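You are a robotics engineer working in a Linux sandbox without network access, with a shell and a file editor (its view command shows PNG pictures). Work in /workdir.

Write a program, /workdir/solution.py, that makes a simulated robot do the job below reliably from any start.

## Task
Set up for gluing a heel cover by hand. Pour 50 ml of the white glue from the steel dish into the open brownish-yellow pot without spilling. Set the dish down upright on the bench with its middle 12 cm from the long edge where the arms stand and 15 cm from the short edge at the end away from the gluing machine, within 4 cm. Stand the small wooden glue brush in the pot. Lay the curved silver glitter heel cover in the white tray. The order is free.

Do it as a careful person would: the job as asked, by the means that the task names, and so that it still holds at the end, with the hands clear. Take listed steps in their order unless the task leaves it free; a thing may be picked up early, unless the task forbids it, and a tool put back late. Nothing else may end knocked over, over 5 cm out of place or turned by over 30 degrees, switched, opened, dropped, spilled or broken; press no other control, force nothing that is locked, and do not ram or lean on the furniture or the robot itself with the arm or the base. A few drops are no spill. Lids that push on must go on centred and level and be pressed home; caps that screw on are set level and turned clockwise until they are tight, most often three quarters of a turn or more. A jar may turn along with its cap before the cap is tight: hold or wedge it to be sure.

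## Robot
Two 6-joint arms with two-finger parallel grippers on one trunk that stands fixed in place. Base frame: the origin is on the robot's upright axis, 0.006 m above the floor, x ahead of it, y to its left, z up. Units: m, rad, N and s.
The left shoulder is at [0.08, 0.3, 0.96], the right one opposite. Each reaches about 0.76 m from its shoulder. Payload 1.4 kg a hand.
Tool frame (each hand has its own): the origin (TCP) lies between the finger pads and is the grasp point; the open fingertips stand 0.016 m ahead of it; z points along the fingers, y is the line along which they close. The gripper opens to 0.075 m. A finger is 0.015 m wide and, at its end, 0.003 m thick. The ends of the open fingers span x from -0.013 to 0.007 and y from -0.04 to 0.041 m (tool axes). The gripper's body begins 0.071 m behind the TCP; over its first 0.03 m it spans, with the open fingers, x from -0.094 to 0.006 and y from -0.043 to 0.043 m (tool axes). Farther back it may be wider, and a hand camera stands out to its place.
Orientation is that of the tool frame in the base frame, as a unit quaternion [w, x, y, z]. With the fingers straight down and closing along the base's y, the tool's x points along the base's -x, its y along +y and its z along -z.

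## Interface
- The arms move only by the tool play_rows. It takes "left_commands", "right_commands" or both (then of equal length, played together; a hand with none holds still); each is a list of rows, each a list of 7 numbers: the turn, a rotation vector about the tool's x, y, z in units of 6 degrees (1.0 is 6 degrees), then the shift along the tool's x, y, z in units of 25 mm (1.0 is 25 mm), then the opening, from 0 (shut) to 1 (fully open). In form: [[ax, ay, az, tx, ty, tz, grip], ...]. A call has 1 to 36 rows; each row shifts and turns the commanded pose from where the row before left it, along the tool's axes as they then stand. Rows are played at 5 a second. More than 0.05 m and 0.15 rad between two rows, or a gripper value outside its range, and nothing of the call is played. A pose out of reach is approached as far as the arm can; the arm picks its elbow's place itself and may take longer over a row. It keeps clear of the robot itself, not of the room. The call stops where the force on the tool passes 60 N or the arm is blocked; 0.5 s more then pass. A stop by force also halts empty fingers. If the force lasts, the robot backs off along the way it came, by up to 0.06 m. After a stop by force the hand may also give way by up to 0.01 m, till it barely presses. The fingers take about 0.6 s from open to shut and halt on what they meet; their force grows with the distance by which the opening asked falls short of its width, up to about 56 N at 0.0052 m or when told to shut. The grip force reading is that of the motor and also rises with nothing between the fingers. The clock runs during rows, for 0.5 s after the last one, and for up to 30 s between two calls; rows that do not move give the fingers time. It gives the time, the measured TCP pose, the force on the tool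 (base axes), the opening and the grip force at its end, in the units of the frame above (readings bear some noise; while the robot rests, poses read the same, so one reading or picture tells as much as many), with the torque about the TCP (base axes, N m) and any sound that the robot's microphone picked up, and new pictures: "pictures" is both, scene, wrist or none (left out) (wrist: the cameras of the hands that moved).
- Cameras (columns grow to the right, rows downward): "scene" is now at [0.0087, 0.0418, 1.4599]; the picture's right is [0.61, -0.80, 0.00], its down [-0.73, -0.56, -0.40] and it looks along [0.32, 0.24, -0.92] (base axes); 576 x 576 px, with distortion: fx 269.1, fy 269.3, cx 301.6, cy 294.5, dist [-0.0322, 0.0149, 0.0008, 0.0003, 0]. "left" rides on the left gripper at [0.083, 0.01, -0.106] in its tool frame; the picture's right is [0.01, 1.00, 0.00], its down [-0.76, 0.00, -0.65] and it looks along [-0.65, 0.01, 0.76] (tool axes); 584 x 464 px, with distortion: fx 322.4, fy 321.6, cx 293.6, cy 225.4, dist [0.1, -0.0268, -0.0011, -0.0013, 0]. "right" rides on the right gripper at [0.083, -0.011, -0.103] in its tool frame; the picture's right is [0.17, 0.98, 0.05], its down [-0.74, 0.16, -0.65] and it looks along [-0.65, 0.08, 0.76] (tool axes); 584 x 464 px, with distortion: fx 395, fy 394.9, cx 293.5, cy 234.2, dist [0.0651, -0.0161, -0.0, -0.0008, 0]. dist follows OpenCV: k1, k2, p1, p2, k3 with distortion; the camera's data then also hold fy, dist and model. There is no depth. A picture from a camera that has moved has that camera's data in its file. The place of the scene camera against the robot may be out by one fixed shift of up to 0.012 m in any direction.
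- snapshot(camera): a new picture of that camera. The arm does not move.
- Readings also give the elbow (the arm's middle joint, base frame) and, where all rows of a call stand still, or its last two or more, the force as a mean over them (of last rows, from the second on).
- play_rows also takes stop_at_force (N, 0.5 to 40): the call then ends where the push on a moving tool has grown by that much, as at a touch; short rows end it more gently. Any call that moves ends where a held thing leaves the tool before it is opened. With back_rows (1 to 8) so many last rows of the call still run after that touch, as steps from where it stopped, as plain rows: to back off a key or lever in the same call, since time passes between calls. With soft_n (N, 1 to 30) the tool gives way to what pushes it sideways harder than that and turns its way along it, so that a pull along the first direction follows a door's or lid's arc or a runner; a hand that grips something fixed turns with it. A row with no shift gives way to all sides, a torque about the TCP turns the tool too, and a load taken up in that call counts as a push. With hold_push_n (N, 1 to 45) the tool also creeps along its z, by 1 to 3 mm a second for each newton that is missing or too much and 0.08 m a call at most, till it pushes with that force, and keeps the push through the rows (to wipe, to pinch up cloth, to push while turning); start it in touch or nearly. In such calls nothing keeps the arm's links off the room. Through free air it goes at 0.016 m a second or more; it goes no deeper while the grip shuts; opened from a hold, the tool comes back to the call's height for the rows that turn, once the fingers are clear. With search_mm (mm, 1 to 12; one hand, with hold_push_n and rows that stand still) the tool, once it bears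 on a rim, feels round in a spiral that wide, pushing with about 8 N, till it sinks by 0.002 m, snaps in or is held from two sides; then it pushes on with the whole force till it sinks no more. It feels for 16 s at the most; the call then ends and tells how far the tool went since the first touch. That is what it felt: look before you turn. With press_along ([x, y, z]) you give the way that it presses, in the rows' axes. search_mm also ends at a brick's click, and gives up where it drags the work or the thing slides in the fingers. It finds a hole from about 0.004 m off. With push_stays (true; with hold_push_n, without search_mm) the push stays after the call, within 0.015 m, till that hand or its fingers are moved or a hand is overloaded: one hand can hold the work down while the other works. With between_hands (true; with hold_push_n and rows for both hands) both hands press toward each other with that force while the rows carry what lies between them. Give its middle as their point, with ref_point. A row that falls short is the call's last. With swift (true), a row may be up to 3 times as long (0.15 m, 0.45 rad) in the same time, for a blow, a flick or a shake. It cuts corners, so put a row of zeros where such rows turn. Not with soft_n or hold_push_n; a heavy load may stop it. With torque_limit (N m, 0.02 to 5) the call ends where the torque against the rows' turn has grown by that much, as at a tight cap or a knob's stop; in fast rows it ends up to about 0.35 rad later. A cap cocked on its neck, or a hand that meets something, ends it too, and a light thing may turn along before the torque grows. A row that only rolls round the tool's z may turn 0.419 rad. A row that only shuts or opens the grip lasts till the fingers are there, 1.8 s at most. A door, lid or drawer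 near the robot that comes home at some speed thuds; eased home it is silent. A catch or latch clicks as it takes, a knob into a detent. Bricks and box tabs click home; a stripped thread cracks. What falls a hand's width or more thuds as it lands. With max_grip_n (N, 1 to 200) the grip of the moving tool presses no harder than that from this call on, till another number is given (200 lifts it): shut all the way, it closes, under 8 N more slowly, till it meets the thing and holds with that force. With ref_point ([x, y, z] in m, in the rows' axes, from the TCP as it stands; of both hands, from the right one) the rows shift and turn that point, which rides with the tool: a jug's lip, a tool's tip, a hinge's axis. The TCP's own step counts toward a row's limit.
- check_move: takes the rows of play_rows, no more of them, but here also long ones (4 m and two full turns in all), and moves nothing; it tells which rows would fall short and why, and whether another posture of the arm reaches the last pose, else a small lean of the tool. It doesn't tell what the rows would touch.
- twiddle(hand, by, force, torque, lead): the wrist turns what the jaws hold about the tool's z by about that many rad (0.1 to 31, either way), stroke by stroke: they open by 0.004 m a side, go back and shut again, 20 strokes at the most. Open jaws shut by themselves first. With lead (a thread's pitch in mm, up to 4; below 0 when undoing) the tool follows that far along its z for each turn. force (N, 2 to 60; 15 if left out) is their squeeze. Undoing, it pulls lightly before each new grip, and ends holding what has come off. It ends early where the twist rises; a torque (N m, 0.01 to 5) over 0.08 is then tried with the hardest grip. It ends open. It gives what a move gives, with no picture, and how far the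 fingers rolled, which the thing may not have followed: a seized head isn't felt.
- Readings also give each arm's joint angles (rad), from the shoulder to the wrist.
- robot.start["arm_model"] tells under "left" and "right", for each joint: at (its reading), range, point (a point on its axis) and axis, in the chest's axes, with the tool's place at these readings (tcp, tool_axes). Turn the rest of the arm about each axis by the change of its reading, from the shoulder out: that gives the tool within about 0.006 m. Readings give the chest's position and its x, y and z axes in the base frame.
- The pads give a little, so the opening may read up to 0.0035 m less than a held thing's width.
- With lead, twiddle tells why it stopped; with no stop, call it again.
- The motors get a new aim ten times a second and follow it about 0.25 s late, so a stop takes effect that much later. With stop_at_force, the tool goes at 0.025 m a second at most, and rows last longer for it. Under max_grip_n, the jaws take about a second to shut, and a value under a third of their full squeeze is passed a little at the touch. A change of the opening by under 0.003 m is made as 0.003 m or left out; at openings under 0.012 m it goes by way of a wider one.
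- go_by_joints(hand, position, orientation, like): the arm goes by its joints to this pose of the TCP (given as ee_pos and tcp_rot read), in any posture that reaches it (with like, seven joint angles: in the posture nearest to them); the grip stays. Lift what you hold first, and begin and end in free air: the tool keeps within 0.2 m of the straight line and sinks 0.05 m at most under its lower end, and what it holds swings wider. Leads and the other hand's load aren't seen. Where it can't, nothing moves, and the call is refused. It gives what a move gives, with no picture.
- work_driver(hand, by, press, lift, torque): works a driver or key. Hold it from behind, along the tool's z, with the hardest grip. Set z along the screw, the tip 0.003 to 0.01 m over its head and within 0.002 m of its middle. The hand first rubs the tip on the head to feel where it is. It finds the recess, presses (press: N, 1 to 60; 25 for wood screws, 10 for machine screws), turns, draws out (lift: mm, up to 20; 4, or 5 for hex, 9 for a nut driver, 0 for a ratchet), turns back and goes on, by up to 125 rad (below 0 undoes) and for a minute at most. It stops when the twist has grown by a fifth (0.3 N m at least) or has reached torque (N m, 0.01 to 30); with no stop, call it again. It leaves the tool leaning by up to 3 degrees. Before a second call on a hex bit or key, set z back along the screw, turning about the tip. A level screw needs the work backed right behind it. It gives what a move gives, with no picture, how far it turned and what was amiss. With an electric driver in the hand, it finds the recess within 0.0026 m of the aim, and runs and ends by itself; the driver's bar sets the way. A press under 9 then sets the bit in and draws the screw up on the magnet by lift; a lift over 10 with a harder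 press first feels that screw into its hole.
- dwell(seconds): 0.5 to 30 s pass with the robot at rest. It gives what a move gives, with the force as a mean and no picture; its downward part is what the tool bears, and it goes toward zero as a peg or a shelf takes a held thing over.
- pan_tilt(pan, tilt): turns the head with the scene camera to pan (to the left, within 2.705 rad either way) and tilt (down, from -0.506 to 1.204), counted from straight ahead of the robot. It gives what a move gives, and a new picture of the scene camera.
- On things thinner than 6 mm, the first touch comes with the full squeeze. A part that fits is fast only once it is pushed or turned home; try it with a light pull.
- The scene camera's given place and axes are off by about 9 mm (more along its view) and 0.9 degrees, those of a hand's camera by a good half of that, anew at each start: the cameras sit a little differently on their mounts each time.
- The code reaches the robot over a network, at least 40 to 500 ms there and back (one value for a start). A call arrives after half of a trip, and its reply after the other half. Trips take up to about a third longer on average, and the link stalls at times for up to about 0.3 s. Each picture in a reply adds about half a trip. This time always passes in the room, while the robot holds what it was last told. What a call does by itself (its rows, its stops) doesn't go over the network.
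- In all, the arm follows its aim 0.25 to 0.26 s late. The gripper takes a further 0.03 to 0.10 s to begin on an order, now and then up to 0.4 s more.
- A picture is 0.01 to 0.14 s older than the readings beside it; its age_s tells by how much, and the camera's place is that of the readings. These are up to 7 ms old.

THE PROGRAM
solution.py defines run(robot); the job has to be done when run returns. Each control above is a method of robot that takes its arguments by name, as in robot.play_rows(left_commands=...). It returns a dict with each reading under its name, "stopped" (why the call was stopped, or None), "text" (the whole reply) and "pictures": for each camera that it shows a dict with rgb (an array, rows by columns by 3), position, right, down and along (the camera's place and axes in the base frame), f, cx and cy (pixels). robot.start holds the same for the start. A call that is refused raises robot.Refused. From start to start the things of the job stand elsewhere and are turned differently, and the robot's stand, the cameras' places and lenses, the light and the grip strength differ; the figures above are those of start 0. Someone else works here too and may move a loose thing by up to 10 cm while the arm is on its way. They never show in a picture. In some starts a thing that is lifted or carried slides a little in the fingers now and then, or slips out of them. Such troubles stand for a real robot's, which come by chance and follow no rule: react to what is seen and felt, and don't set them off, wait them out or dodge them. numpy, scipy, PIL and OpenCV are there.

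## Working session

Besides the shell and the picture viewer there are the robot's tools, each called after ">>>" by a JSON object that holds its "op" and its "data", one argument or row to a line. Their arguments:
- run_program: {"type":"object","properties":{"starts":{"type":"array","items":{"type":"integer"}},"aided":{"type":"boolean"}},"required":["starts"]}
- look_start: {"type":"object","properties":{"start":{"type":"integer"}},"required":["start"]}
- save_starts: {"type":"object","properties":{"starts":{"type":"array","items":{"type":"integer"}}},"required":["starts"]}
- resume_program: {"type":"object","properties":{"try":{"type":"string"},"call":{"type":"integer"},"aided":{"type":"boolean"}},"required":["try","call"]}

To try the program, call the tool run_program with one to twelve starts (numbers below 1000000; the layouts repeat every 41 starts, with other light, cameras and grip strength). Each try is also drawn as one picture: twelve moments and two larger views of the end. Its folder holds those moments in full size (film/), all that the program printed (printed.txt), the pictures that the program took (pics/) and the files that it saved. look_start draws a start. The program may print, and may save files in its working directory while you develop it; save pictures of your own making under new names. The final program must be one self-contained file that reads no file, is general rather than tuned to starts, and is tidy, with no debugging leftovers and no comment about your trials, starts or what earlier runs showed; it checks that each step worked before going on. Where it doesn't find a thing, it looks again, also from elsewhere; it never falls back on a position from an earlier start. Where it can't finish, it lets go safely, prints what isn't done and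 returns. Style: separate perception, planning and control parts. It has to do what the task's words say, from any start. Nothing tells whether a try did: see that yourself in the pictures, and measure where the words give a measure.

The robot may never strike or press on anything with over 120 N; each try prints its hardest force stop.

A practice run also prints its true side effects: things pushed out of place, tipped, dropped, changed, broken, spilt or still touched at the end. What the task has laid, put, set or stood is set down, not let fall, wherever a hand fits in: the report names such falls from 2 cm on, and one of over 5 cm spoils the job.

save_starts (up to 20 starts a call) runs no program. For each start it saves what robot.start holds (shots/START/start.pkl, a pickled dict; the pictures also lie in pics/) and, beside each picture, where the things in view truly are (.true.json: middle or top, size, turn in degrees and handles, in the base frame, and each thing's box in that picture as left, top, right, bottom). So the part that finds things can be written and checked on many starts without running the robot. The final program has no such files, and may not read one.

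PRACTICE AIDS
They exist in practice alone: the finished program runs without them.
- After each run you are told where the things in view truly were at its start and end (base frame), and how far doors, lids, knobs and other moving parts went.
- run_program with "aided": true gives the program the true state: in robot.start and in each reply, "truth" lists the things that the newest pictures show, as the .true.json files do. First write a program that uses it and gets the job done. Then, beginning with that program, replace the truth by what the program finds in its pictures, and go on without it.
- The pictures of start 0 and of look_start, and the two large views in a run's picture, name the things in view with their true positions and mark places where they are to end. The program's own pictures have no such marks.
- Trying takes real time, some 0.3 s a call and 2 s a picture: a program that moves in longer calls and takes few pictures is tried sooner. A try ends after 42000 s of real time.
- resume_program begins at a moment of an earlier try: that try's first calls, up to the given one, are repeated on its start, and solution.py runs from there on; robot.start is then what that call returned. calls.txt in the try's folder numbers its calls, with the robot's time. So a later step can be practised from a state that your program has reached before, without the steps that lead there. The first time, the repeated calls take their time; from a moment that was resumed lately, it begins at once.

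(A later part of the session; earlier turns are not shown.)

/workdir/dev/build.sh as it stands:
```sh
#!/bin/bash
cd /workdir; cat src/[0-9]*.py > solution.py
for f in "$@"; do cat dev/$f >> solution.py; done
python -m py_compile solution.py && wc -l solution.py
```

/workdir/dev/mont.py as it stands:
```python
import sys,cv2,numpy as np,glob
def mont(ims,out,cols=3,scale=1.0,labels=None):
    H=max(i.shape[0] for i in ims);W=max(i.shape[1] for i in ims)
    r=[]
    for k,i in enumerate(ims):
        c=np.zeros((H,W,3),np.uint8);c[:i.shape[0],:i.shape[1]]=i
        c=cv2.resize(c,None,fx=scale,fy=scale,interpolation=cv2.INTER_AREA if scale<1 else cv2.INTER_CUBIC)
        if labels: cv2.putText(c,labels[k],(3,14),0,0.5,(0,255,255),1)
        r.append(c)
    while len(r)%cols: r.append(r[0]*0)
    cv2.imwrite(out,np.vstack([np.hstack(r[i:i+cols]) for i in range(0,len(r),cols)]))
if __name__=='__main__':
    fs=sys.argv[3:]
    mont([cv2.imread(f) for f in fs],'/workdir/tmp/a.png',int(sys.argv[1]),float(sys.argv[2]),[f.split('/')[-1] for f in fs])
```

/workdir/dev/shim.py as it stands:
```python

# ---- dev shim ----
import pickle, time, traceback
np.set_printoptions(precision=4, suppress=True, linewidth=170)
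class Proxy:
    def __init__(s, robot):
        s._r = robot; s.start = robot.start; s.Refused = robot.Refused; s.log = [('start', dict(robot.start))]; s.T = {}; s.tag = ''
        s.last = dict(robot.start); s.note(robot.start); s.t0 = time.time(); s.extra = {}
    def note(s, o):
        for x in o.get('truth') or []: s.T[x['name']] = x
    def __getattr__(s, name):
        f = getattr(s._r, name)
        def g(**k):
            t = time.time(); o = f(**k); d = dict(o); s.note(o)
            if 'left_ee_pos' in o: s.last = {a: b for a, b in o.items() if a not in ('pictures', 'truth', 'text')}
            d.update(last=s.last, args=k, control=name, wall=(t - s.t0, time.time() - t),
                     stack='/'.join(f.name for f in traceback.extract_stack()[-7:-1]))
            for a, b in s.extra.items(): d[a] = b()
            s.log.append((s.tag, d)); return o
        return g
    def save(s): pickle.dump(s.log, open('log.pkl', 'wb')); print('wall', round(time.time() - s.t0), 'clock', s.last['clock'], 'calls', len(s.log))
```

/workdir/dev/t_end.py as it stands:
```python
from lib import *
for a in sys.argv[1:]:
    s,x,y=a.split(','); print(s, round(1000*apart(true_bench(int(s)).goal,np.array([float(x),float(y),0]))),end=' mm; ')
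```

>>> {"op": "run_program", "data": {
  "starts": [6177,6383,6590,6796,7002,7208,7415,7621,7828,8034,8240,8442]
}}

```text
start 6177: the program ran to its end; ended at 475 s after 255 calls; force stops 0; side effects: none; picture: runs/039_start6177/film.png
truly, at the start (base frame, m): steel glue dish middle [0.571, -0.261, 0.766], turned 110.0 degrees; yellow glue pot middle [0.552, -0.045, 0.788], turned -34.0 degrees; bench back strip top [0.328, 0.091, 0.746], turned 133.0 degrees; glue brush middle [0.462, -0.154, 0.75], turned 149.0 degrees; long glitter heel cover middle [0.43, -0.033, 0.746], its own corners [[0.464, -0.011, 0.746], [0.44, 0.04, 0.746], [0.378, -0.085, 0.746], [0.434, -0.072, 0.746]], 100% lying open; white work tray middle [0.287, 0.197, 0.761], turned -48.0 degrees; batch card middle [0.38, 0.303, 0.754], turned 142.0 degrees; glued block of batch cards middle [0.381, 0.296, 0.75], turned 135.0 degrees; rubber stamp middle [0.444, 0.194, 0.786], turned 136.0 degrees; tally sheet middle [0.47, 0.404, 0.758], its own corners [[0.581, 0.411, 0.758], [0.5, 0.51, 0.758], [0.36, 0.398, 0.758], [0.44, 0.298, 0.758]], 100% lying open; tally book middle [0.483, 0.414, 0.753], turned 129.0 degrees; yellow pull ring middle [0.392, 0.465, 0.748], turned 141.0 degrees; large shoe heel middle [0.572, 0.203, 0.758], turned 29.0 degrees; glue pot lid middle [0.394, 0.534, 0.75], turned 133.0 degrees; small shoe heel middle [0.551, 0.099, 0.755], turned -12.0 degrees; large shoe heel middle [0.659, 0.385, 0.772], turned 109.0 degrees
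truly, at the end (base frame, m): steel glue dish middle [0.685, -0.313, 0.766], turned 99.0 degrees; yellow glue pot middle [0.55, -0.045, 0.788], turned -33.0 degrees; bench back strip top [0.328, 0.091, 0.746], turned 133.0 degrees; glue brush middle [0.557, -0.023, 0.806], turned -99.0 degrees; long glitter heel cover middle [0.289, 0.201, 0.755], its own corners [[0.291, 0.168, 0.752], [0.346, 0.182, 0.75], [0.271, 0.258, 0.753], [0.257, 0.203, 0.75]], 100% lying open; white work tray middle [0.287, 0.197, 0.761], turned -48.0 degrees; wooden mallet middle [0.312, 0.586, 0.799], turned -166.0 degrees; yellow pull ring middle [0.392, 0.465, 0.748], turned 141.0 degrees; batch card middle [0.38, 0.303, 0.754], turned 142.0 degrees; glue pot lid middle [0.394, 0.534, 0.75], turned 133.0 degrees; tally sheet middle [0.47, 0.404, 0.758], its own corners [[0.581, 0.411, 0.758], [0.5, 0.51, 0.758], [0.36, 0.398, 0.758], [0.44, 0.298, 0.758]], 100% lying open; glued block of batch cards middle [0.381, 0.296, 0.75], turned 135.0 degrees; tangle of rubber bands middle [0.264, 0.585, 0.765], turned 148.0 degrees; tally book middle [0.483, 0.414, 0.753], turned 129.0 degrees; tangle of rubber bands middle [0.296, 0.635, 0.765], turned 148.0 degrees; rubber stamp middle [0.444, 0.194, 0.786], turned 136.0 degrees
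Done: laying the heel cover in the tray.
Not done: pouring 50 ml of glue into the pot without spilling: the glue is in the pot, but about 4 ml more were spilt.
Done: setting the dish down by the bench's corner.
Done: standing the brush in the pot.

start 6383: the program ran to its end; ended at 435 s after 245 calls; force stops 0; side effects: none; picture: runs/039_start6383/film.png
truly, at the start (base frame, m): steel glue dish middle [0.419, -0.294, 0.738], turned 2.0 degrees; yellow glue pot middle [0.377, -0.148, 0.76], turned 111.0 degrees; bench back strip top [0.334, 0.156, 0.718], turned 97.0 degrees; glue brush middle [0.273, -0.156, 0.723], turned -55.0 degrees; long glitter heel cover middle [0.343, 0.001, 0.719], its own corners [[0.382, -0.002, 0.719], [0.392, 0.052, 0.719], [0.272, -0.011, 0.719], [0.323, -0.033, 0.719]], 100% lying open; white work tray middle [0.343, 0.21, 0.733], turned 58.0 degrees; rubber stamp middle [0.498, 0.118, 0.758], turned 92.0 degrees; small shoe heel middle [0.51, 0.032, 0.728], turned -59.0 degrees; large shoe heel middle [0.511, -0.029, 0.726], turned 100.0 degrees; medium shoe heel middle [0.544, -0.302, 0.729], turned 37.0 degrees; medium shoe heel middle [0.534, -0.085, 0.725], turned 118.0 degrees; small shoe heel middle [0.579, -0.228, 0.728], turned -71.0 degrees; medium shoe heel middle [0.58, -0.028, 0.729], turned -78.0 degrees; small shoe heel middle [0.584, -0.151, 0.728], turned -123.0 degrees; glued block of batch cards middle [0.492, 0.287, 0.723], turned 99.0 degrees; batch card middle [0.495, 0.293, 0.727], turned 106.0 degrees
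truly, at the end (base frame, m): steel glue dish middle [0.397, -0.355, 0.738], turned 85.0 degrees; yellow glue pot middle [0.447, -0.177, 0.76], turned 113.0 degrees; bench back strip top [0.334, 0.156, 0.718], turned 97.0 degrees; glue brush middle [0.315, -0.135, 0.723], turned 59.0 degrees; long glitter heel cover middle [0.337, 0.211, 0.728], its own corners [[0.361, 0.218, 0.727], [0.344, 0.27, 0.723], [0.296, 0.168, 0.723], [0.348, 0.188, 0.723]], 95% lying open; white work tray middle [0.343, 0.21, 0.733], turned 58.0 degrees; wooden mallet middle [0.604, 0.554, 0.77], turned 158.0 degrees; batch card middle [0.495, 0.293, 0.727], turned 106.0 degrees; glued block of batch cards middle [0.492, 0.287, 0.723], turned 99.0 degrees; yellow pull ring middle [0.598, 0.413, 0.721], turned 105.0 degrees; tangle of rubber bands middle [0.566, 0.58, 0.737], turned 112.0 degrees; tally sheet middle [0.624, 0.32, 0.732], its own corners [[0.714, 0.263, 0.731], [0.708, 0.387, 0.731], [0.534, 0.378, 0.732], [0.54, 0.254, 0.731]], 100% lying open; tangle of rubber bands middle [0.536, 0.655, 0.737], turned 112.0 degrees; glue pot lid middle [0.639, 0.466, 0.723], turned 97.0 degrees; rubber stamp middle [0.498, 0.118, 0.758], turned 92.0 degrees; tally book middle [0.64, 0.321, 0.726], turned 93.0 degrees
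Done: laying the heel cover in the tray.
Done: pouring 50 ml of glue into the pot without spilling.
Done: setting the dish down by the bench's corner.
Not done: standing the brush in the pot: the brush is not where it was.

start 6590: the program ran to its end; ended at 398 s after 247 calls; force stops 0; side effects: none; picture: runs/039_start6590/film.png
truly, at the start (base frame, m): steel glue dish middle [0.577, -0.248, 0.778], turned -45.0 degrees; yellow glue pot middle [0.507, -0.035, 0.8], turned 95.0 degrees; bench back strip top [0.239, 0.107, 0.758], turned 141.0 degrees; glue brush middle [0.539, -0.127, 0.762], turned -133.0 degrees; long glitter heel cover middle [0.357, -0.002, 0.758], its own corners [[0.387, 0.024, 0.758], [0.357, 0.072, 0.758], [0.312, -0.061, 0.758], [0.366, -0.041, 0.758]], 100% lying open; white work tray middle [0.244, 0.09, 0.772], turned -106.0 degrees; rubber stamp middle [0.359, 0.258, 0.798], turned 128.0 degrees; large shoe heel middle [0.504, 0.241, 0.77], turned 91.0 degrees; small shoe heel middle [0.441, 0.173, 0.767], turned 19.0 degrees; batch card middle [0.261, 0.324, 0.767], turned 150.0 degrees; glued block of batch cards middle [0.263, 0.317, 0.763], turned 143.0 degrees; tally sheet middle [0.337, 0.436, 0.771], its own corners [[0.445, 0.458, 0.771], [0.352, 0.546, 0.771], [0.229, 0.415, 0.771], [0.322, 0.327, 0.77]], 100% lying open; tally book middle [0.349, 0.447, 0.765], turned 137.0 degrees; large shoe heel middle [0.527, 0.443, 0.783], turned 117.0 degrees; medium shoe heel middle [0.599, 0.226, 0.768], turned -131.0 degrees; medium shoe heel middle [0.593, 0.388, 0.768], turned -85.0 degrees
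truly, at the end (base frame, m): steel glue dish middle [0.673, -0.25, 0.778], turned -20.0 degrees; yellow glue pot middle [0.507, -0.035, 0.8], turned 95.0 degrees; bench back strip top [0.239, 0.107, 0.758], turned 141.0 degrees; glue brush middle [0.51, -0.04, 0.81], turned 135.0 degrees; long glitter heel cover middle [0.239, 0.099, 0.767], its own corners [[0.212, 0.084, 0.763], [0.245, 0.037, 0.762], [0.276, 0.148, 0.762], [0.225, 0.124, 0.762]], 99% lying open; white work tray middle [0.244, 0.09, 0.772], turned -106.0 degrees; tally sheet middle [0.337, 0.436, 0.771], its own corners [[0.445, 0.458, 0.771], [0.352, 0.546, 0.771], [0.229, 0.415, 0.771], [0.322, 0.327, 0.77]], 100% lying open; tally book middle [0.349, 0.447, 0.765], turned 137.0 degrees; batch card middle [0.261, 0.324, 0.767], turned 150.0 degrees; rubber stamp middle [0.359, 0.258, 0.798], turned 128.0 degrees; glued block of batch cards middle [0.263, 0.317, 0.763], turned 143.0 degrees; yellow pull ring middle [0.252, 0.486, 0.76], turned 149.0 degrees; glue pot lid middle [0.244, 0.555, 0.762], turned 141.0 degrees; large shoe heel middle [0.527, 0.443, 0.783], turned 117.0 degrees; medium shoe heel middle [0.489, 0.504, 0.768], turned 61.0 degrees; medium shoe heel middle [0.527, 0.53, 0.78], turned 125.0 degrees
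Done: laying the heel cover in the tray.
Done: pouring 50 ml of glue into the pot without spilling.
Done: setting the dish down by the bench's corner.
Done: standing the brush in the pot.

start 6796: the program ran to its end; ended at 490 s after 257 calls; force stops 0; side effects: none; picture: runs/039_start6796/film.png
truly, at the start (base frame, m): steel glue dish middle [0.629, -0.201, 0.767], turned 163.0 degrees; yellow glue pot middle [0.483, -0.059, 0.789], turned 129.0 degrees; bench back strip top [0.292, 0.126, 0.746], turned 132.0 degrees; glue brush middle [0.4, -0.165, 0.751], turned 143.0 degrees; long glitter heel cover middle [0.392, 0.001, 0.747], its own corners [[0.426, 0.022, 0.747], [0.403, 0.074, 0.747], [0.34, -0.051, 0.747], [0.395, -0.039, 0.747]], 100% lying open; white work tray middle [0.333, 0.112, 0.761], turned 53.0 degrees; rubber stamp middle [0.432, 0.221, 0.787], turned 117.0 degrees; batch card middle [0.346, 0.337, 0.755], turned 141.0 degrees; glued block of batch cards middle [0.346, 0.33, 0.751], turned 134.0 degrees; tally sheet middle [0.438, 0.437, 0.76], its own corners [[0.548, 0.442, 0.759], [0.469, 0.543, 0.759], [0.327, 0.432, 0.76], [0.406, 0.331, 0.759]], 100% lying open; tally book middle [0.451, 0.447, 0.753], turned 128.0 degrees; large shoe heel middle [0.546, 0.262, 0.759], turned 20.0 degrees; yellow pull ring middle [0.36, 0.499, 0.749], turned 140.0 degrees; small shoe heel middle [0.525, 0.126, 0.756], turned -22.0 degrees; medium shoe heel middle [0.616, 0.19, 0.757], turned -139.0 degrees; large shoe heel middle [0.626, 0.416, 0.772], turned 109.0 degrees
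truly, at the end (base frame, m): steel glue dish middle [0.682, -0.31, 0.767], turned 145.0 degrees; yellow glue pot middle [0.483, -0.059, 0.789], turned 129.0 degrees; bench back strip top [0.292, 0.126, 0.746], turned 132.0 degrees; glue brush middle [0.489, -0.079, 0.806], turned 93.0 degrees; long glitter heel cover middle [0.34, 0.121, 0.754], its own corners [[0.311, 0.125, 0.751], [0.304, 0.068, 0.751], [0.403, 0.137, 0.751], [0.347, 0.15, 0.751]], 100% lying open; white work tray middle [0.333, 0.112, 0.761], turned 53.0 degrees; batch card middle [0.346, 0.337, 0.755], turned 141.0 degrees; glued block of batch cards middle [0.346, 0.33, 0.751], turned 134.0 degrees; tally sheet middle [0.438, 0.437, 0.76], its own corners [[0.548, 0.442, 0.759], [0.469, 0.543, 0.759], [0.327, 0.432, 0.76], [0.406, 0.331, 0.759]], 100% lying open; yellow pull ring middle [0.36, 0.499, 0.749], turned 140.0 degrees; tally book middle [0.451, 0.447, 0.753], turned 128.0 degrees; glue pot lid middle [0.363, 0.568, 0.751], turned 132.0 degrees; wooden mallet middle [0.281, 0.621, 0.8], turned -167.0 degrees; rubber stamp middle [0.432, 0.221, 0.787], turned 117.0 degrees; tangle of rubber bands middle [0.234, 0.62, 0.766], turned 147.0 degrees; large shoe heel middle [0.546, 0.262, 0.759], turned 20.0 degrees
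Done: laying the heel cover in the tray.
Done: pouring 50 ml of glue into the pot without spilling.
Done: setting the dish down by the bench's corner.
Done: standing the brush in the pot.

start 7002: the program ran to its end; ended at 357 s after 198 calls; force stops 0; side effects: none; picture: runs/039_start7002/film.png
truly, at the start (base frame, m): steel glue dish middle [0.572, -0.278, 0.755], turned -145.0 degrees; yellow glue pot middle [0.474, -0.098, 0.777], turned 130.0 degrees; bench back strip top [0.259, 0.043, 0.735], turned 129.0 degrees; glue brush middle [0.412, -0.29, 0.74], turned -178.0 degrees; long glitter heel cover middle [0.35, -0.086, 0.736], its own corners [[0.384, -0.067, 0.736], [0.365, -0.015, 0.736], [0.295, -0.133, 0.736], [0.351, -0.125, 0.736]], 100% lying open; white work tray middle [0.247, 0.085, 0.75], turned -105.0 degrees; batch card middle [0.325, 0.246, 0.744], turned 138.0 degrees; glued block of batch cards middle [0.325, 0.24, 0.74], turned 131.0 degrees; tally sheet middle [0.421, 0.339, 0.749], its own corners [[0.529, 0.337, 0.748], [0.458, 0.44, 0.748], [0.313, 0.34, 0.748], [0.384, 0.237, 0.748]], 100% lying open; yellow pull ring middle [0.349, 0.404, 0.738], turned 137.0 degrees; tally book middle [0.434, 0.347, 0.742], turned 125.0 degrees; rubber stamp middle [0.414, 0.145, 0.775], turned 114.0 degrees; glue pot lid middle [0.356, 0.472, 0.74], turned 129.0 degrees; wooden mallet middle [0.279, 0.528, 0.788], turned -170.0 degrees; large shoe heel middle [0.486, 0.186, 0.747], turned -1.0 degrees; tangle of rubber bands middle [0.232, 0.53, 0.754], turned 143.0 degrees
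truly, at the end (base frame, m): steel glue dish middle [0.592, -0.392, 0.755], turned -89.0 degrees; yellow glue pot middle [0.474, -0.098, 0.777], turned 130.0 degrees; bench back strip top [0.259, 0.043, 0.735], turned 129.0 degrees; glue brush middle [0.492, -0.107, 0.793], turned 133.0 degrees; long glitter heel cover middle [0.256, 0.091, 0.744], its own corners [[0.231, 0.078, 0.74], [0.262, 0.031, 0.74], [0.292, 0.14, 0.74], [0.242, 0.116, 0.74]], 98% lying open; white work tray middle [0.247, 0.085, 0.75], turned -105.0 degrees; yellow pull ring middle [0.349, 0.404, 0.738], turned 137.0 degrees; glue pot lid middle [0.356, 0.472, 0.74], turned 129.0 degrees; wooden mallet middle [0.279, 0.528, 0.788], turned -170.0 degrees; tally sheet middle [0.421, 0.339, 0.749], its own corners [[0.529, 0.337, 0.748], [0.458, 0.44, 0.748], [0.313, 0.34, 0.748], [0.384, 0.237, 0.748]], 100% lying open; tangle of rubber bands middle [0.232, 0.53, 0.754], turned 143.0 degrees; tally book middle [0.434, 0.347, 0.742], turned 125.0 degrees; tangle of rubber bands middle [0.268, 0.577, 0.754], turned 143.0 degrees; batch card middle [0.325, 0.246, 0.744], turned 138.0 degrees; bundle of maroon heel covers middle [0.381, 0.573, 0.738], turned 133.0 degrees; glued block of batch cards middle [0.325, 0.24, 0.74], turned 131.0 degrees
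Done: laying the heel cover in the tray.
Done: pouring 50 ml of glue into the pot without spilling.
Done: setting the dish down by the bench's corner.
Done: standing the brush in the pot.

start 7208: the program ran to its end; ended at 420 s after 256 calls; force stops 0; side effects: none; picture: runs/039_start7208/film.png
truly, at the start (base frame, m): steel glue dish middle [0.572, -0.275, 0.767], turned -146.0 degrees; yellow glue pot middle [0.497, -0.056, 0.789], turned -164.0 degrees; bench back strip top [0.299, 0.123, 0.746], turned 130.0 degrees; glue brush middle [0.472, -0.214, 0.751], turned -155.0 degrees; long glitter heel cover middle [0.394, -0.006, 0.747], its own corners [[0.429, 0.013, 0.747], [0.407, 0.066, 0.747], [0.339, -0.056, 0.747], [0.395, -0.046, 0.747]], 100% lying open; white work tray middle [0.289, 0.172, 0.761], turned 37.0 degrees; batch card middle [0.362, 0.332, 0.755], turned 139.0 degrees; glued block of batch cards middle [0.362, 0.325, 0.751], turned 132.0 degrees; rubber stamp middle [0.435, 0.208, 0.787], turned 126.0 degrees; tally sheet middle [0.457, 0.428, 0.759], its own corners [[0.568, 0.429, 0.759], [0.493, 0.532, 0.759], [0.347, 0.427, 0.759], [0.422, 0.323, 0.759]], 100% lying open; large shoe heel middle [0.535, 0.238, 0.759], turned 26.0 degrees; tally book middle [0.471, 0.437, 0.754], turned 126.0 degrees; yellow pull ring middle [0.383, 0.493, 0.749], turned 138.0 degrees; small shoe heel middle [0.561, 0.128, 0.756], turned -71.0 degrees; large shoe heel middle [0.645, 0.399, 0.772], turned 106.0 degrees; glue pot lid middle [0.389, 0.562, 0.751], turned 130.0 degrees
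truly, at the end (base frame, m): steel glue dish middle [0.649, -0.307, 0.767], turned -95.0 degrees; yellow glue pot middle [0.497, -0.056, 0.789], turned -164.0 degrees; bench back strip top [0.299, 0.123, 0.746], turned 130.0 degrees; glue brush middle [0.501, -0.066, 0.808], turned -164.0 degrees; long glitter heel cover middle [0.289, 0.185, 0.756], its own corners [[0.258, 0.189, 0.753], [0.258, 0.133, 0.751], [0.349, 0.199, 0.751], [0.294, 0.215, 0.751]], 97% lying open; white work tray middle [0.289, 0.172, 0.761], turned 37.0 degrees; batch card middle [0.362, 0.332, 0.755], turned 139.0 degrees; glued block of batch cards middle [0.362, 0.325, 0.751], turned 132.0 degrees; yellow pull ring middle [0.383, 0.493, 0.749], turned 138.0 degrees; tally sheet middle [0.457, 0.428, 0.759], its own corners [[0.568, 0.429, 0.759], [0.493, 0.532, 0.759], [0.347, 0.427, 0.759], [0.422, 0.323, 0.759]], 100% lying open; tally book middle [0.471, 0.437, 0.754], turned 126.0 degrees; wooden mallet middle [0.309, 0.618, 0.8], turned -169.0 degrees; glue pot lid middle [0.389, 0.562, 0.751], turned 130.0 degrees; tangle of rubber bands middle [0.261, 0.619, 0.766], turned 145.0 degrees; rubber stamp middle [0.435, 0.208, 0.787], turned 126.0 degrees; large shoe heel middle [0.535, 0.238, 0.759], turned 26.0 degrees
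Done: laying the heel cover in the tray.
Done: pouring 50 ml of glue into the pot without spilling.
Done: setting the dish down by the bench's corner.
Done: standing the brush in the pot.

start 7415: the program ran to its end; ended at 433 s after 230 calls; force stops 0; side effects: none; picture: runs/039_start7415/film.png
truly, at the start (base frame, m): steel glue dish middle [0.556, -0.189, 0.77], turned -166.0 degrees; yellow glue pot middle [0.478, -0.077, 0.792], turned 136.0 degrees; bench back strip top [0.265, 0.078, 0.749], turned 133.0 degrees; glue brush middle [0.445, -0.243, 0.754], turned 148.0 degrees; long glitter heel cover middle [0.367, -0.046, 0.75], its own corners [[0.4, -0.025, 0.75], [0.377, 0.027, 0.75], [0.315, -0.099, 0.75], [0.37, -0.086, 0.75]], 100% lying open; white work tray middle [0.221, 0.124, 0.764], turned -100.0 degrees; batch card middle [0.317, 0.289, 0.758], turned 142.0 degrees; tally sheet middle [0.408, 0.39, 0.763], its own corners [[0.518, 0.397, 0.762], [0.438, 0.497, 0.763], [0.298, 0.384, 0.763], [0.378, 0.284, 0.762]], 100% lying open; glued block of batch cards middle [0.318, 0.283, 0.754], turned 135.0 degrees; tally book middle [0.421, 0.4, 0.757], turned 129.0 degrees; large shoe heel middle [0.489, 0.204, 0.762], turned 79.0 degrees; rubber stamp middle [0.419, 0.148, 0.79], turned 123.0 degrees; yellow pull ring middle [0.33, 0.452, 0.752], turned 141.0 degrees; large shoe heel middle [0.596, 0.371, 0.775], turned 109.0 degrees; medium shoe heel middle [0.546, 0.468, 0.76], turned 68.0 degrees; small shoe heel middle [0.521, 0.116, 0.759], turned -33.0 degrees
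truly, at the end (base frame, m): steel glue dish middle [0.632, -0.334, 0.77], turned -160.0 degrees; yellow glue pot middle [0.479, -0.077, 0.792], turned 136.0 degrees; bench back strip top [0.265, 0.078, 0.749], turned 133.0 degrees; glue brush middle [0.488, -0.076, 0.811], turned -20.0 degrees; long glitter heel cover middle [0.225, 0.122, 0.758], its own corners [[0.202, 0.104, 0.754], [0.239, 0.061, 0.754], [0.255, 0.176, 0.754], [0.208, 0.145, 0.754]], 96% lying open; white work tray middle [0.22, 0.128, 0.764], turned -100.0 degrees; tally sheet middle [0.408, 0.39, 0.763], its own corners [[0.518, 0.397, 0.762], [0.438, 0.497, 0.763], [0.298, 0.384, 0.763], [0.378, 0.284, 0.762]], 100% lying open; yellow pull ring middle [0.33, 0.452, 0.752], turned 141.0 degrees; tally book middle [0.421, 0.4, 0.757], turned 129.0 degrees; glue pot lid middle [0.332, 0.521, 0.754], turned 133.0 degrees; batch card middle [0.317, 0.289, 0.758], turned 142.0 degrees; glued block of batch cards middle [0.318, 0.283, 0.754], turned 135.0 degrees; wooden mallet middle [0.25, 0.572, 0.803], turned -166.0 degrees; tangle of rubber bands middle [0.202, 0.571, 0.769], turned 147.0 degrees; bundle of maroon heel covers middle [0.35, 0.626, 0.753], turned 137.0 degrees; medium shoe heel middle [0.546, 0.468, 0.76], turned 68.0 degrees
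Done: laying the heel cover in the tray.
Done: pouring 50 ml of glue into the pot without spilling.
Done: setting the dish down by the bench's corner.
Done: standing the brush in the pot.

start 7621: the program ran to its end; ended at 323 s after 228 calls; force stops 0; side effects: none; picture: runs/039_start7621/film.png
truly, at the start (base frame, m): steel glue dish middle [0.565, -0.4, 0.783], turned 94.0 degrees; yellow glue pot middle [0.514, -0.149, 0.806], turned -74.0 degrees; bench back strip top [0.316, 0.042, 0.763], turned 128.0 degrees; glue brush middle [0.439, -0.209, 0.767], turned 129.0 degrees; long glitter heel cover middle [0.409, -0.092, 0.763], its own corners [[0.445, -0.073, 0.763], [0.425, -0.019, 0.763], [0.352, -0.141, 0.763], [0.41, -0.133, 0.763]], 100% lying open; white work tray middle [0.307, 0.113, 0.778], turned 139.0 degrees; batch card middle [0.385, 0.253, 0.772], turned 137.0 degrees; glued block of batch cards middle [0.386, 0.246, 0.768], turned 130.0 degrees; tally sheet middle [0.486, 0.348, 0.776], its own corners [[0.598, 0.346, 0.775], [0.525, 0.454, 0.775], [0.373, 0.351, 0.775], [0.447, 0.243, 0.775]], 100% lying open; tally book middle [0.5, 0.357, 0.77], turned 124.0 degrees; yellow pull ring middle [0.412, 0.417, 0.765], turned 136.0 degrees; rubber stamp middle [0.486, 0.169, 0.804], turned 125.0 degrees; glue pot lid middle [0.419, 0.487, 0.767], turned 128.0 degrees; large shoe heel middle [0.582, 0.168, 0.775], turned 91.0 degrees; wooden mallet middle [0.34, 0.546, 0.817], turned -171.0 degrees; large shoe heel middle [0.676, 0.313, 0.789], turned 105.0 degrees
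truly, at the end (base frame, m): steel glue dish middle [0.666, -0.41, 0.783], turned 101.0 degrees; yellow glue pot middle [0.523, -0.151, 0.806], turned -74.0 degrees; bench back strip top [0.316, 0.042, 0.763], turned 128.0 degrees; glue brush middle [0.535, -0.165, 0.822], turned 118.0 degrees; long glitter heel cover middle [0.31, 0.115, 0.772], its own corners [[0.303, 0.146, 0.768], [0.249, 0.125, 0.767], [0.343, 0.062, 0.768], [0.341, 0.12, 0.767]], 99% lying open; white work tray middle [0.307, 0.113, 0.778], turned 139.0 degrees; wooden mallet middle [0.34, 0.546, 0.817], turned -171.0 degrees; yellow pull ring middle [0.412, 0.417, 0.765], turned 136.0 degrees; tangle of rubber bands middle [0.291, 0.549, 0.782], turned 143.0 degrees; glue pot lid middle [0.419, 0.487, 0.767], turned 128.0 degrees; tally sheet middle [0.486, 0.348, 0.776], its own corners [[0.598, 0.346, 0.775], [0.525, 0.454, 0.775], [0.373, 0.351, 0.775], [0.447, 0.243, 0.775]], 100% lying open; batch card middle [0.385, 0.253, 0.772], turned 137.0 degrees; tangle of rubber bands middle [0.328, 0.598, 0.782], turned 143.0 degrees; tally book middle [0.5, 0.357, 0.77], turned 124.0 degrees; glued block of batch cards middle [0.386, 0.246, 0.768], turned 130.0 degrees; tangle of rubber bands middle [0.223, 0.6, 0.782], turned 143.0 degrees
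Done: laying the heel cover in the tray.
Done: pouring 50 ml of glue into the pot without spilling.
Done: setting the dish down by the bench's corner.
Done: standing the brush in the pot.

start 7828: the program ran to its end; ended at 296 s after 185 calls; force stops 0; side effects: none; picture: runs/039_start7828/film.png
truly, at the start (base frame, m): steel glue dish middle [0.596, -0.309, 0.762], turned -132.0 degrees; yellow glue pot middle [0.516, -0.219, 0.784], turned 139.0 degrees; bench back strip top [0.307, 0.005, 0.741], turned 129.0 degrees; glue brush middle [0.429, -0.307, 0.746], turned -86.0 degrees; long glitter heel cover middle [0.4, -0.126, 0.742], its own corners [[0.435, -0.107, 0.742], [0.415, -0.054, 0.742], [0.345, -0.175, 0.742], [0.401, -0.166, 0.742]], 100% lying open; white work tray middle [0.332, -0.005, 0.756], turned -102.0 degrees; tally sheet middle [0.472, 0.307, 0.754], its own corners [[0.582, 0.305, 0.754], [0.509, 0.41, 0.754], [0.361, 0.308, 0.754], [0.434, 0.203, 0.754]], 100% lying open; yellow pull ring middle [0.398, 0.373, 0.744], turned 137.0 degrees; tally book middle [0.485, 0.315, 0.748], turned 125.0 degrees; batch card middle [0.374, 0.212, 0.75], turned 138.0 degrees; glued block of batch cards middle [0.374, 0.206, 0.746], turned 131.0 degrees; glue pot lid middle [0.405, 0.442, 0.746], turned 129.0 degrees; rubber stamp middle [0.462, 0.081, 0.782], turned 110.0 degrees; tangle of rubber bands middle [0.279, 0.502, 0.761], turned 144.0 degrees; large shoe heel middle [0.57, 0.145, 0.754], turned 15.0 degrees; wooden mallet middle [0.327, 0.499, 0.795], turned -170.0 degrees
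truly, at the end (base frame, m): steel glue dish middle [0.664, -0.437, 0.762], turned 162.0 degrees; yellow glue pot middle [0.516, -0.219, 0.784], turned 139.0 degrees; bench back strip top [0.307, 0.005, 0.741], turned 129.0 degrees; glue brush middle [0.519, -0.201, 0.799], turned -87.0 degrees; long glitter heel cover middle [0.337, -0.006, 0.749], its own corners [[0.359, 0.011, 0.746], [0.329, 0.059, 0.746], [0.309, -0.065, 0.746], [0.354, -0.03, 0.748]], 97% lying open; white work tray middle [0.332, -0.005, 0.756], turned -102.0 degrees; wooden mallet middle [0.327, 0.499, 0.795], turned -170.0 degrees; tangle of rubber bands middle [0.279, 0.502, 0.761], turned 144.0 degrees; glue pot lid middle [0.405, 0.442, 0.746], turned 129.0 degrees; yellow pull ring middle [0.398, 0.373, 0.744], turned 137.0 degrees; tangle of rubber bands middle [0.315, 0.55, 0.761], turned 144.0 degrees; tangle of rubber bands middle [0.212, 0.551, 0.76], turned 144.0 degrees; tally sheet middle [0.472, 0.307, 0.754], its own corners [[0.582, 0.305, 0.754], [0.509, 0.41, 0.754], [0.361, 0.308, 0.754], [0.434, 0.203, 0.754]], 100% lying open; bundle of maroon heel covers middle [0.43, 0.545, 0.745], turned 133.0 degrees; tally book middle [0.485, 0.315, 0.748], turned 125.0 degrees; tangle of rubber bands middle [0.246, 0.6, 0.761], turned 144.0 degrees
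Done: laying the heel cover in the tray.
Done: pouring 50 ml of glue into the pot without spilling.
Done: setting the dish down by the bench's corner.
Done: standing the brush in the pot.

start 8034: the program ran to its end; ended at 303 s after 177 calls; force stops 0; side effects: none; picture: runs/039_start8034/film.png
truly, at the start (base frame, m): steel glue dish middle [0.594, -0.185, 0.743], turned -141.0 degrees; yellow glue pot middle [0.446, -0.122, 0.765], turned 115.0 degrees; bench back strip top [0.29, 0.084, 0.723], turned 132.0 degrees; glue brush middle [0.428, -0.229, 0.728], turned -48.0 degrees; long glitter heel cover middle [0.388, -0.039, 0.724], its own corners [[0.421, -0.018, 0.724], [0.398, 0.033, 0.724], [0.336, -0.089, 0.724], [0.391, -0.077, 0.724]], 100% lying open; white work tray middle [0.306, 0.117, 0.738], turned 132.0 degrees; batch card middle [0.344, 0.29, 0.732], turned 141.0 degrees; glued block of batch cards middle [0.344, 0.284, 0.728], turned 134.0 degrees; rubber stamp middle [0.43, 0.207, 0.763], turned 146.0 degrees; tally sheet middle [0.434, 0.388, 0.736], its own corners [[0.542, 0.392, 0.735], [0.465, 0.491, 0.736], [0.326, 0.383, 0.736], [0.403, 0.284, 0.735]], 100% lying open; yellow pull ring middle [0.359, 0.448, 0.726], turned 140.0 degrees; tally book middle [0.447, 0.397, 0.73], turned 128.0 degrees; wooden mallet middle [0.282, 0.568, 0.775], turned -167.0 degrees; glue pot lid middle [0.362, 0.516, 0.728], turned 132.0 degrees; tangle of rubber bands middle [0.235, 0.567, 0.742], turned 147.0 degrees; large shoe heel middle [0.539, 0.158, 0.735], turned 86.0 degrees
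truly, at the end (base frame, m): steel glue dish middle [0.658, -0.331, 0.743], turned -120.0 degrees; yellow glue pot middle [0.446, -0.122, 0.765], turned 115.0 degrees; bench back strip top [0.29, 0.084, 0.723], turned 132.0 degrees; glue brush middle [0.449, -0.126, 0.775], turned 128.0 degrees; long glitter heel cover middle [0.308, 0.121, 0.731], its own corners [[0.306, 0.087, 0.728], [0.361, 0.096, 0.728], [0.299, 0.181, 0.728], [0.275, 0.131, 0.728]], 100% lying open; white work tray middle [0.306, 0.117, 0.738], turned 132.0 degrees; yellow pull ring middle [0.359, 0.448, 0.726], turned 140.0 degrees; tally sheet middle [0.434, 0.388, 0.736], its own corners [[0.542, 0.392, 0.735], [0.465, 0.491, 0.736], [0.326, 0.383, 0.736], [0.403, 0.284, 0.735]], 100% lying open; glue pot lid middle [0.362, 0.516, 0.728], turned 132.0 degrees; wooden mallet middle [0.282, 0.568, 0.775], turned -167.0 degrees; tally book middle [0.447, 0.397, 0.73], turned 128.0 degrees; batch card middle [0.344, 0.29, 0.732], turned 141.0 degrees; glued block of batch cards middle [0.344, 0.284, 0.728], turned 134.0 degrees; tangle of rubber bands middle [0.235, 0.567, 0.742], turned 147.0 degrees; tangle of rubber bands middle [0.268, 0.616, 0.742], turned 147.0 degrees; bundle of maroon heel covers middle [0.38, 0.618, 0.726], turned 137.0 degrees
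Done: laying the heel cover in the tray.
Done: pouring 50 ml of glue into the pot without spilling.
Done: setting the dish down by the bench's corner.
Done: standing the brush in the pot.

start 8240: the program ran to its end; ended at 306 s after 189 calls; force stops 0; side effects: none; picture: runs/039_start8240/film.png
truly, at the start (base frame, m): steel glue dish middle [0.612, -0.179, 0.794], turned 11.0 degrees; yellow glue pot middle [0.562, 0.017, 0.817], turned 44.0 degrees; bench back strip top [0.284, 0.164, 0.773], turned 135.0 degrees; glue brush middle [0.459, -0.067, 0.778], turned 7.0 degrees; long glitter heel cover middle [0.393, 0.041, 0.774], its own corners [[0.427, 0.064, 0.774], [0.4, 0.116, 0.774], [0.342, -0.015, 0.774], [0.398, 0.0, 0.774]], 100% lying open; white work tray middle [0.266, 0.147, 0.789], turned -56.0 degrees; rubber stamp middle [0.411, 0.261, 0.815], turned 136.0 degrees; large shoe heel middle [0.497, 0.315, 0.786], turned 45.0 degrees; glued block of batch cards middle [0.33, 0.376, 0.778], turned 137.0 degrees; batch card middle [0.329, 0.383, 0.782], turned 144.0 degrees; small shoe heel middle [0.513, 0.183, 0.783], turned -25.0 degrees; tally sheet middle [0.418, 0.49, 0.787], its own corners [[0.531, 0.501, 0.787], [0.445, 0.601, 0.787], [0.305, 0.48, 0.787], [0.391, 0.38, 0.786]], 100% lying open; tally book middle [0.431, 0.501, 0.781], turned 131.0 degrees; large shoe heel middle [0.552, 0.126, 0.781], turned 138.0 degrees; medium shoe heel middle [0.635, 0.252, 0.785], turned -93.0 degrees; medium shoe heel middle [0.623, 0.167, 0.785], turned -48.0 degrees
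truly, at the end (base frame, m): steel glue dish middle [0.694, -0.256, 0.794], turned 54.0 degrees; yellow glue pot middle [0.562, 0.015, 0.817], turned 45.0 degrees; bench back strip top [0.284, 0.164, 0.773], turned 135.0 degrees; glue brush middle [0.568, 0.022, 0.837], turned -151.0 degrees; long glitter heel cover middle [0.269, 0.15, 0.782], its own corners [[0.274, 0.178, 0.778], [0.217, 0.192, 0.778], [0.286, 0.087, 0.778], [0.299, 0.144, 0.78]], 99% lying open; white work tray middle [0.266, 0.147, 0.789], turned -56.0 degrees; batch card middle [0.329, 0.383, 0.782], turned 144.0 degrees; glued block of batch cards middle [0.33, 0.376, 0.778], turned 137.0 degrees; tally sheet middle [0.418, 0.49, 0.787], its own corners [[0.531, 0.501, 0.787], [0.445, 0.601, 0.787], [0.305, 0.48, 0.787], [0.391, 0.38, 0.786]], 100% lying open; tally book middle [0.431, 0.501, 0.781], turned 131.0 degrees; rubber stamp middle [0.411, 0.261, 0.815], turned 136.0 degrees; yellow pull ring middle [0.336, 0.55, 0.776], turned 143.0 degrees; large shoe heel middle [0.497, 0.315, 0.786], turned 45.0 degrees; glue pot lid middle [0.335, 0.621, 0.778], turned 135.0 degrees; wooden mallet middle [0.248, 0.671, 0.828], turned -164.0 degrees; tangle of rubber bands middle [0.199, 0.668, 0.793], turned 150.0 degrees
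Done: laying the heel cover in the tray.
Done: pouring 50 ml of glue into the pot without spilling.
Done: setting the dish down by the bench's corner.
Done: standing the brush in the pot.

start 8442: the program ran to its end; ended at 598 s after 304 calls; force stops 0; side effects: none; picture: runs/039_start8442/film.png
truly, at the start (base frame, m): steel glue dish middle [0.754, -0.176, 0.788], turned -53.0 degrees; yellow glue pot middle [0.646, -0.047, 0.811], turned 65.0 degrees; bench back strip top [0.342, 0.103, 0.768], turned 142.0 degrees; glue brush middle [0.556, -0.186, 0.772], turned -60.0 degrees; long glitter heel cover middle [0.465, -0.005, 0.768], its own corners [[0.495, 0.022, 0.768], [0.463, 0.07, 0.768], [0.42, -0.067, 0.768], [0.475, -0.045, 0.768]], 100% lying open; white work tray middle [0.271, 0.127, 0.783], turned 52.0 degrees; batch card middle [0.36, 0.326, 0.776], turned 151.0 degrees; glued block of batch cards middle [0.362, 0.32, 0.773], turned 144.0 degrees; rubber stamp middle [0.482, 0.21, 0.809], turned 141.0 degrees; tally sheet middle [0.435, 0.443, 0.781], its own corners [[0.546, 0.467, 0.781], [0.449, 0.555, 0.781], [0.325, 0.419, 0.781], [0.422, 0.331, 0.781]], 100% lying open; tally book middle [0.447, 0.455, 0.775], turned 138.0 degrees; large shoe heel middle [0.562, 0.281, 0.78], turned 84.0 degrees; yellow pull ring middle [0.347, 0.492, 0.77], turned 150.0 degrees; small shoe heel middle [0.567, 0.155, 0.777], turned -18.0 degrees; glue pot lid middle [0.338, 0.563, 0.772], turned 142.0 degrees; medium shoe heel middle [0.659, 0.223, 0.779], turned -103.0 degrees
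truly, at the end (base frame, m): steel glue dish middle [0.745, -0.262, 0.788], turned -48.0 degrees; yellow glue pot middle [0.646, -0.047, 0.811], turned 65.0 degrees; bench back strip top [0.342, 0.103, 0.768], turned 142.0 degrees; glue brush middle [0.648, -0.045, 0.831], turned -156.0 degrees; long glitter heel cover middle [0.263, 0.114, 0.778], its own corners [[0.285, 0.115, 0.772], [0.227, 0.12, 0.773], [0.228, 0.093, 0.772], [0.285, 0.101, 0.781]], 78% lying open; white work tray middle [0.271, 0.127, 0.783], turned 52.0 degrees; batch card middle [0.36, 0.326, 0.776], turned 151.0 degrees; yellow pull ring middle [0.347, 0.492, 0.77], turned 150.0 degrees; tally sheet middle [0.435, 0.443, 0.781], its own corners [[0.546, 0.467, 0.781], [0.449, 0.555, 0.781], [0.325, 0.419, 0.781], [0.422, 0.331, 0.781]], 100% lying open; glued block of batch cards middle [0.362, 0.32, 0.773], turned 144.0 degrees; tally book middle [0.447, 0.455, 0.775], turned 138.0 degrees; glue pot lid middle [0.338, 0.563, 0.772], turned 142.0 degrees; wooden mallet middle [0.246, 0.602, 0.822], turned -157.0 degrees; tangle of rubber bands middle [0.198, 0.593, 0.788], turned 157.0 degrees; rubber stamp middle [0.482, 0.21, 0.809], turned 141.0 degrees; tangle of rubber bands middle [0.222, 0.649, 0.788], turned 157.0 degrees
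Done: laying the heel cover in the tray.
Done: pouring 50 ml of glue into the pot without spilling.
solution.py:65: RuntimeWarning: invalid value encountered in divide
  return np.asarray(v, float) / np.linalg.norm(v, axis=-1, keepdims=True)
Not done: setting the dish down by the bench's corner: the dish is not where it was.
Done: standing the brush in the pot.
```

```bash
cd /workdir/dev; OMP_NUM_THREADS=1 python t_end.py 6177,.685,-.313 6383,.397,-.355 6590,.673,-.25 6796,.682,-.31 7002,.592,-.392 7208,.649,-.307 7415,.632,-.334 7621,.666,-.41 7828,.664,-.437 8034,.658,-.331 8240,.694,-.256 8442,.745,-.262; echo; cd ..; for s in 6383 8442 6177; do ls runs/039_start$s/pics/*.png | xargs -n1 basename | sed 's/.png//;s/_right/r/;s/_left/l/;s/_scene/s/' | tr '\n' ' '; echo; grep -E "snapshot|pan_tilt|go_by" runs/039_start$s/calls.txt | awk '{printf "%s%s ",$1,substr($4,1,1)}'; echo; done; cat runs/039_start6383/pics/$(ls runs/039_start6383/pics | grep json | tail -1)
```

```text
6177 21 mm; 6383 26 mm; 6590 8 mm; 6796 27 mm; 7002 5 mm; 7208 7 mm; 7415 8 mm; 7621 12 mm; 7828 14 mm; 8034 12 mm; 
000l 000r 000s 004s 007r 009r 012r 014r 019r 025r 030r 038r 042r 073r 077r 079r 098r 100r 102r 105r 109l 111r 116r 119r 123r 143r 145r 151r 154l 159l 161l 164l 166l 168l 171l 175r 196r 199r 201r 203r 208r 231r 235r 238r 240r 244r 248r 250r 254r 257r 260r 263r 266r 268r 272r 275r 277r 281r 
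3p 5s 7s 9s 11s 15s 20s 24s 31s 34s 59s 62s 64s 79s 81s 83s 85s 88s 90s 94s 97s 100s 118s 120s 125s 128s 132s 134s 136s 138s 140s 142s 146s 165s 167s 169s 171s 175s 197s 200s 203s 205s 209s 212s 214s 218s 221s 223s 226s 229s 231s 234s 237s 239s 243s 
000l 000r 000s 003s 006r 008r 011r 013r 019r 023r 034r 038r 071r 076r 096r 099r 102r 106l 113r 115r 136r 139r 144r 149l 154l 157l 159l 161l 163l 166l 171r 189r 191r 195r 201r 204r 209r 214r 219r 222r 227r 230r 234r 238r 241r 245r 248r 250r 257r 259r 262r 265r 271r 276r 280r 284r 288r 291r 294r 298r 301r 303r 307r 324r 327r 331r 347r 
3p 5s 7s 9s 11s 16s 19s 28s 31s 58s 62s 78s 80s 82s 85s 91s 93s 112s 114s 119s 123s 128s 130s 132s 134s 136s 138s 142s 158s 160s 164s 169s 172s 176s 181s 185s 188s 192s 195s 198s 202s 205s 208s 211s 213s 219s 221s 224s 226s 232s 237s 240s 244s 248s 251s 253s 257s 260s 262s 266s 282s 284s 288s 303s 
000l 000r 000s 003s 006r 008r 011r 013r 018r 020r 032r 066r 085r 088r 090r 094l 100r 103r 106r 125r 132r 134r 136r 140l 145r 148r 151r 172r 175r 180r 184l 189l 192l 194l 196l 198l 201l 205r 222r 225r 227r 230r 234r 259r 263r 276r 278r 282r 295r 
3p 5s 7s 9s 11s 15s 17s 26s 53s 68s 70s 72s 75s 80s 83s 85s 102s 104g 107s 109s 111s 114s 118s 121s 124s 143s 145s 150s 153s 158s 160s 162s 164s 166s 168s 172s 187s 190s 192s 194s 198s 221s 225s 237s 239s 242s 254s 
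{"position": [0.2312, -0.2661, 0.7709], "right": [-0.8547, 0.5074, -0.1094], "down": [-0.0695, 0.097, 0.9928], "along": [0.5144, 0.8562, -0.0476], "f": 386.6, "cx": 282.6, "cy": 231.3, "fy": 386.7, "dist": [0.0693, -0.0251, -0.0001, 0.0006, 0], "model": "radial", "age_s": 0.044}Traceback (most recent call last):
  File "/workdir/dev/t_end.py", line 3, in <module>
    s,x,y=a.split(','); print(s, round(1000*apart(true_bench(int(s)).goal,np.array([float(x),float(y),0]))),end=' mm; ')
                                                  ~~~~~~~~~~^^^^^^^^
  File "/workdir/dev/lib.py", line 22, in true_bench
    b=truth(s)['bench back strip']; u=-heading(radians(b['yaw']))
      ~~~~~^^^
  File "/workdir/dev/lib.py", line 9, in truth
    def truth(s): return {t['name']:t for t in json.load(open(f'/workdir/shots/{s%41}/pics/000_scene.true.json'))['things']}
                                                         ~~~~^^^^^^^^^^^^^^^^^^^^^^^^^^^^^^^^^^^^^^^^^^^^^^^^^^^
FileNotFoundError: [Errno 2] No such file or directory: '/workdir/shots/40/pics/000_scene.true.json'
```

>>> {"op": "save_starts", "data": {
  "starts": [40]
}}

```text
shots/40: start.pkl, pics/000_scene.true.json, pics/000_right.true.json, pics/000_left.true.json
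```

```bash
cd /workdir/dev && OMP_NUM_THREADS=1 python t_end.py 8240,.694,-.256 8442,.745,-.262; cd ../runs/039_start6383/pics; python ../../../dev/mont.py 4 0.55 $(for n in 199 201 203 208 231 235 238 240 244 248 250 254 257 260 263 266; do echo ${n}_right.png; done)
```

```text
8240 11 mm; 8442 43 mm; 
```

View /workdir/tmp/a.png

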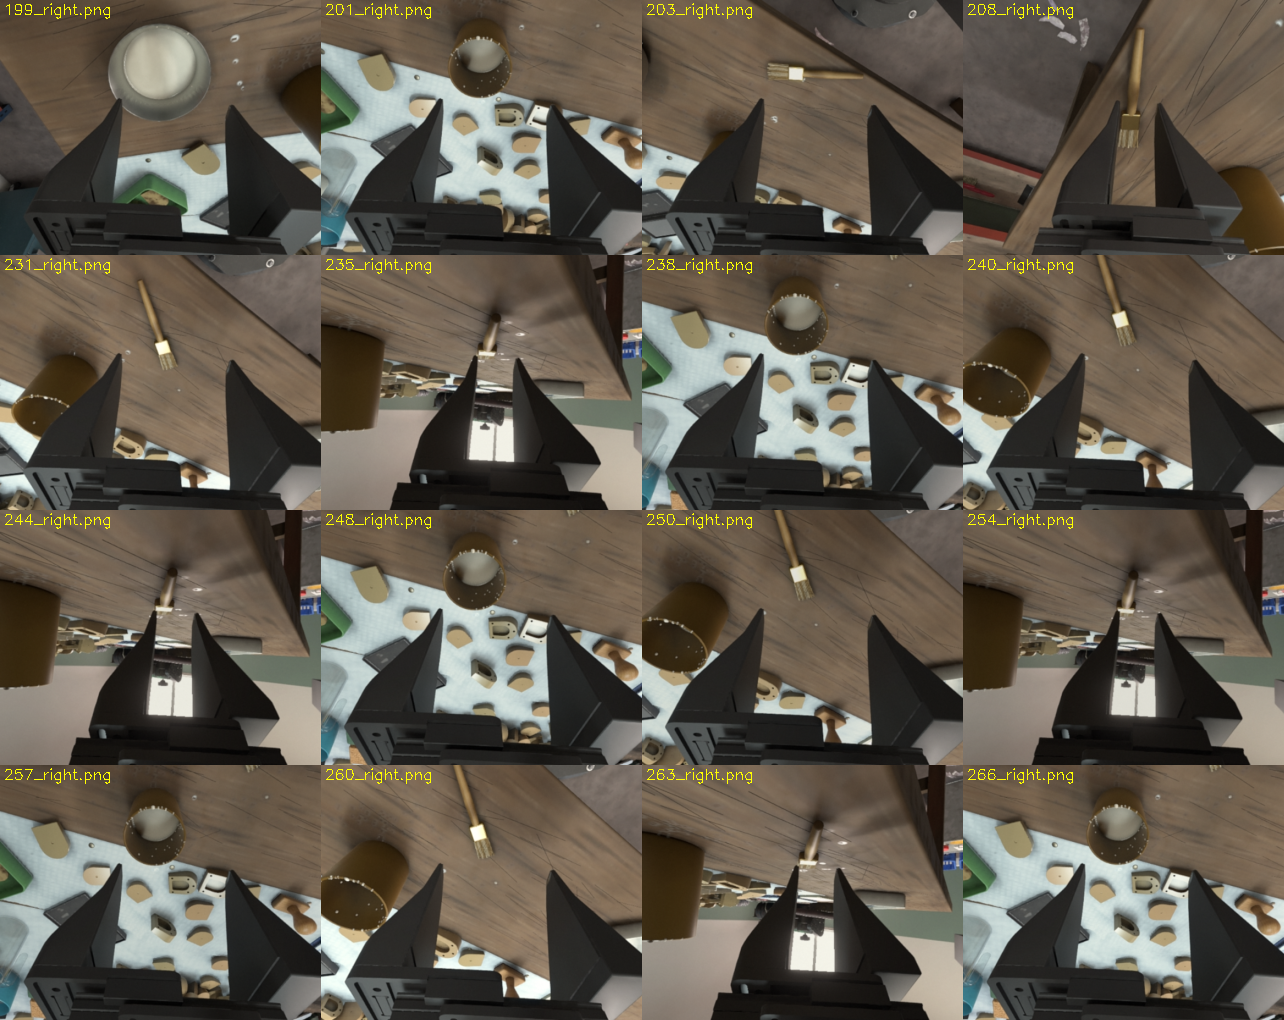

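```bash
cd /workdir/runs/039_start8442/pics; python ../../../dev/mont.py 4 0.55 $(for n in 171 189 191 195 201 204 209 214 219 222 227 230; do echo ${n}_right.png; done); cd /workdir; dev/build.sh shim.py trace.py
```

```text
2454 solution.py
```

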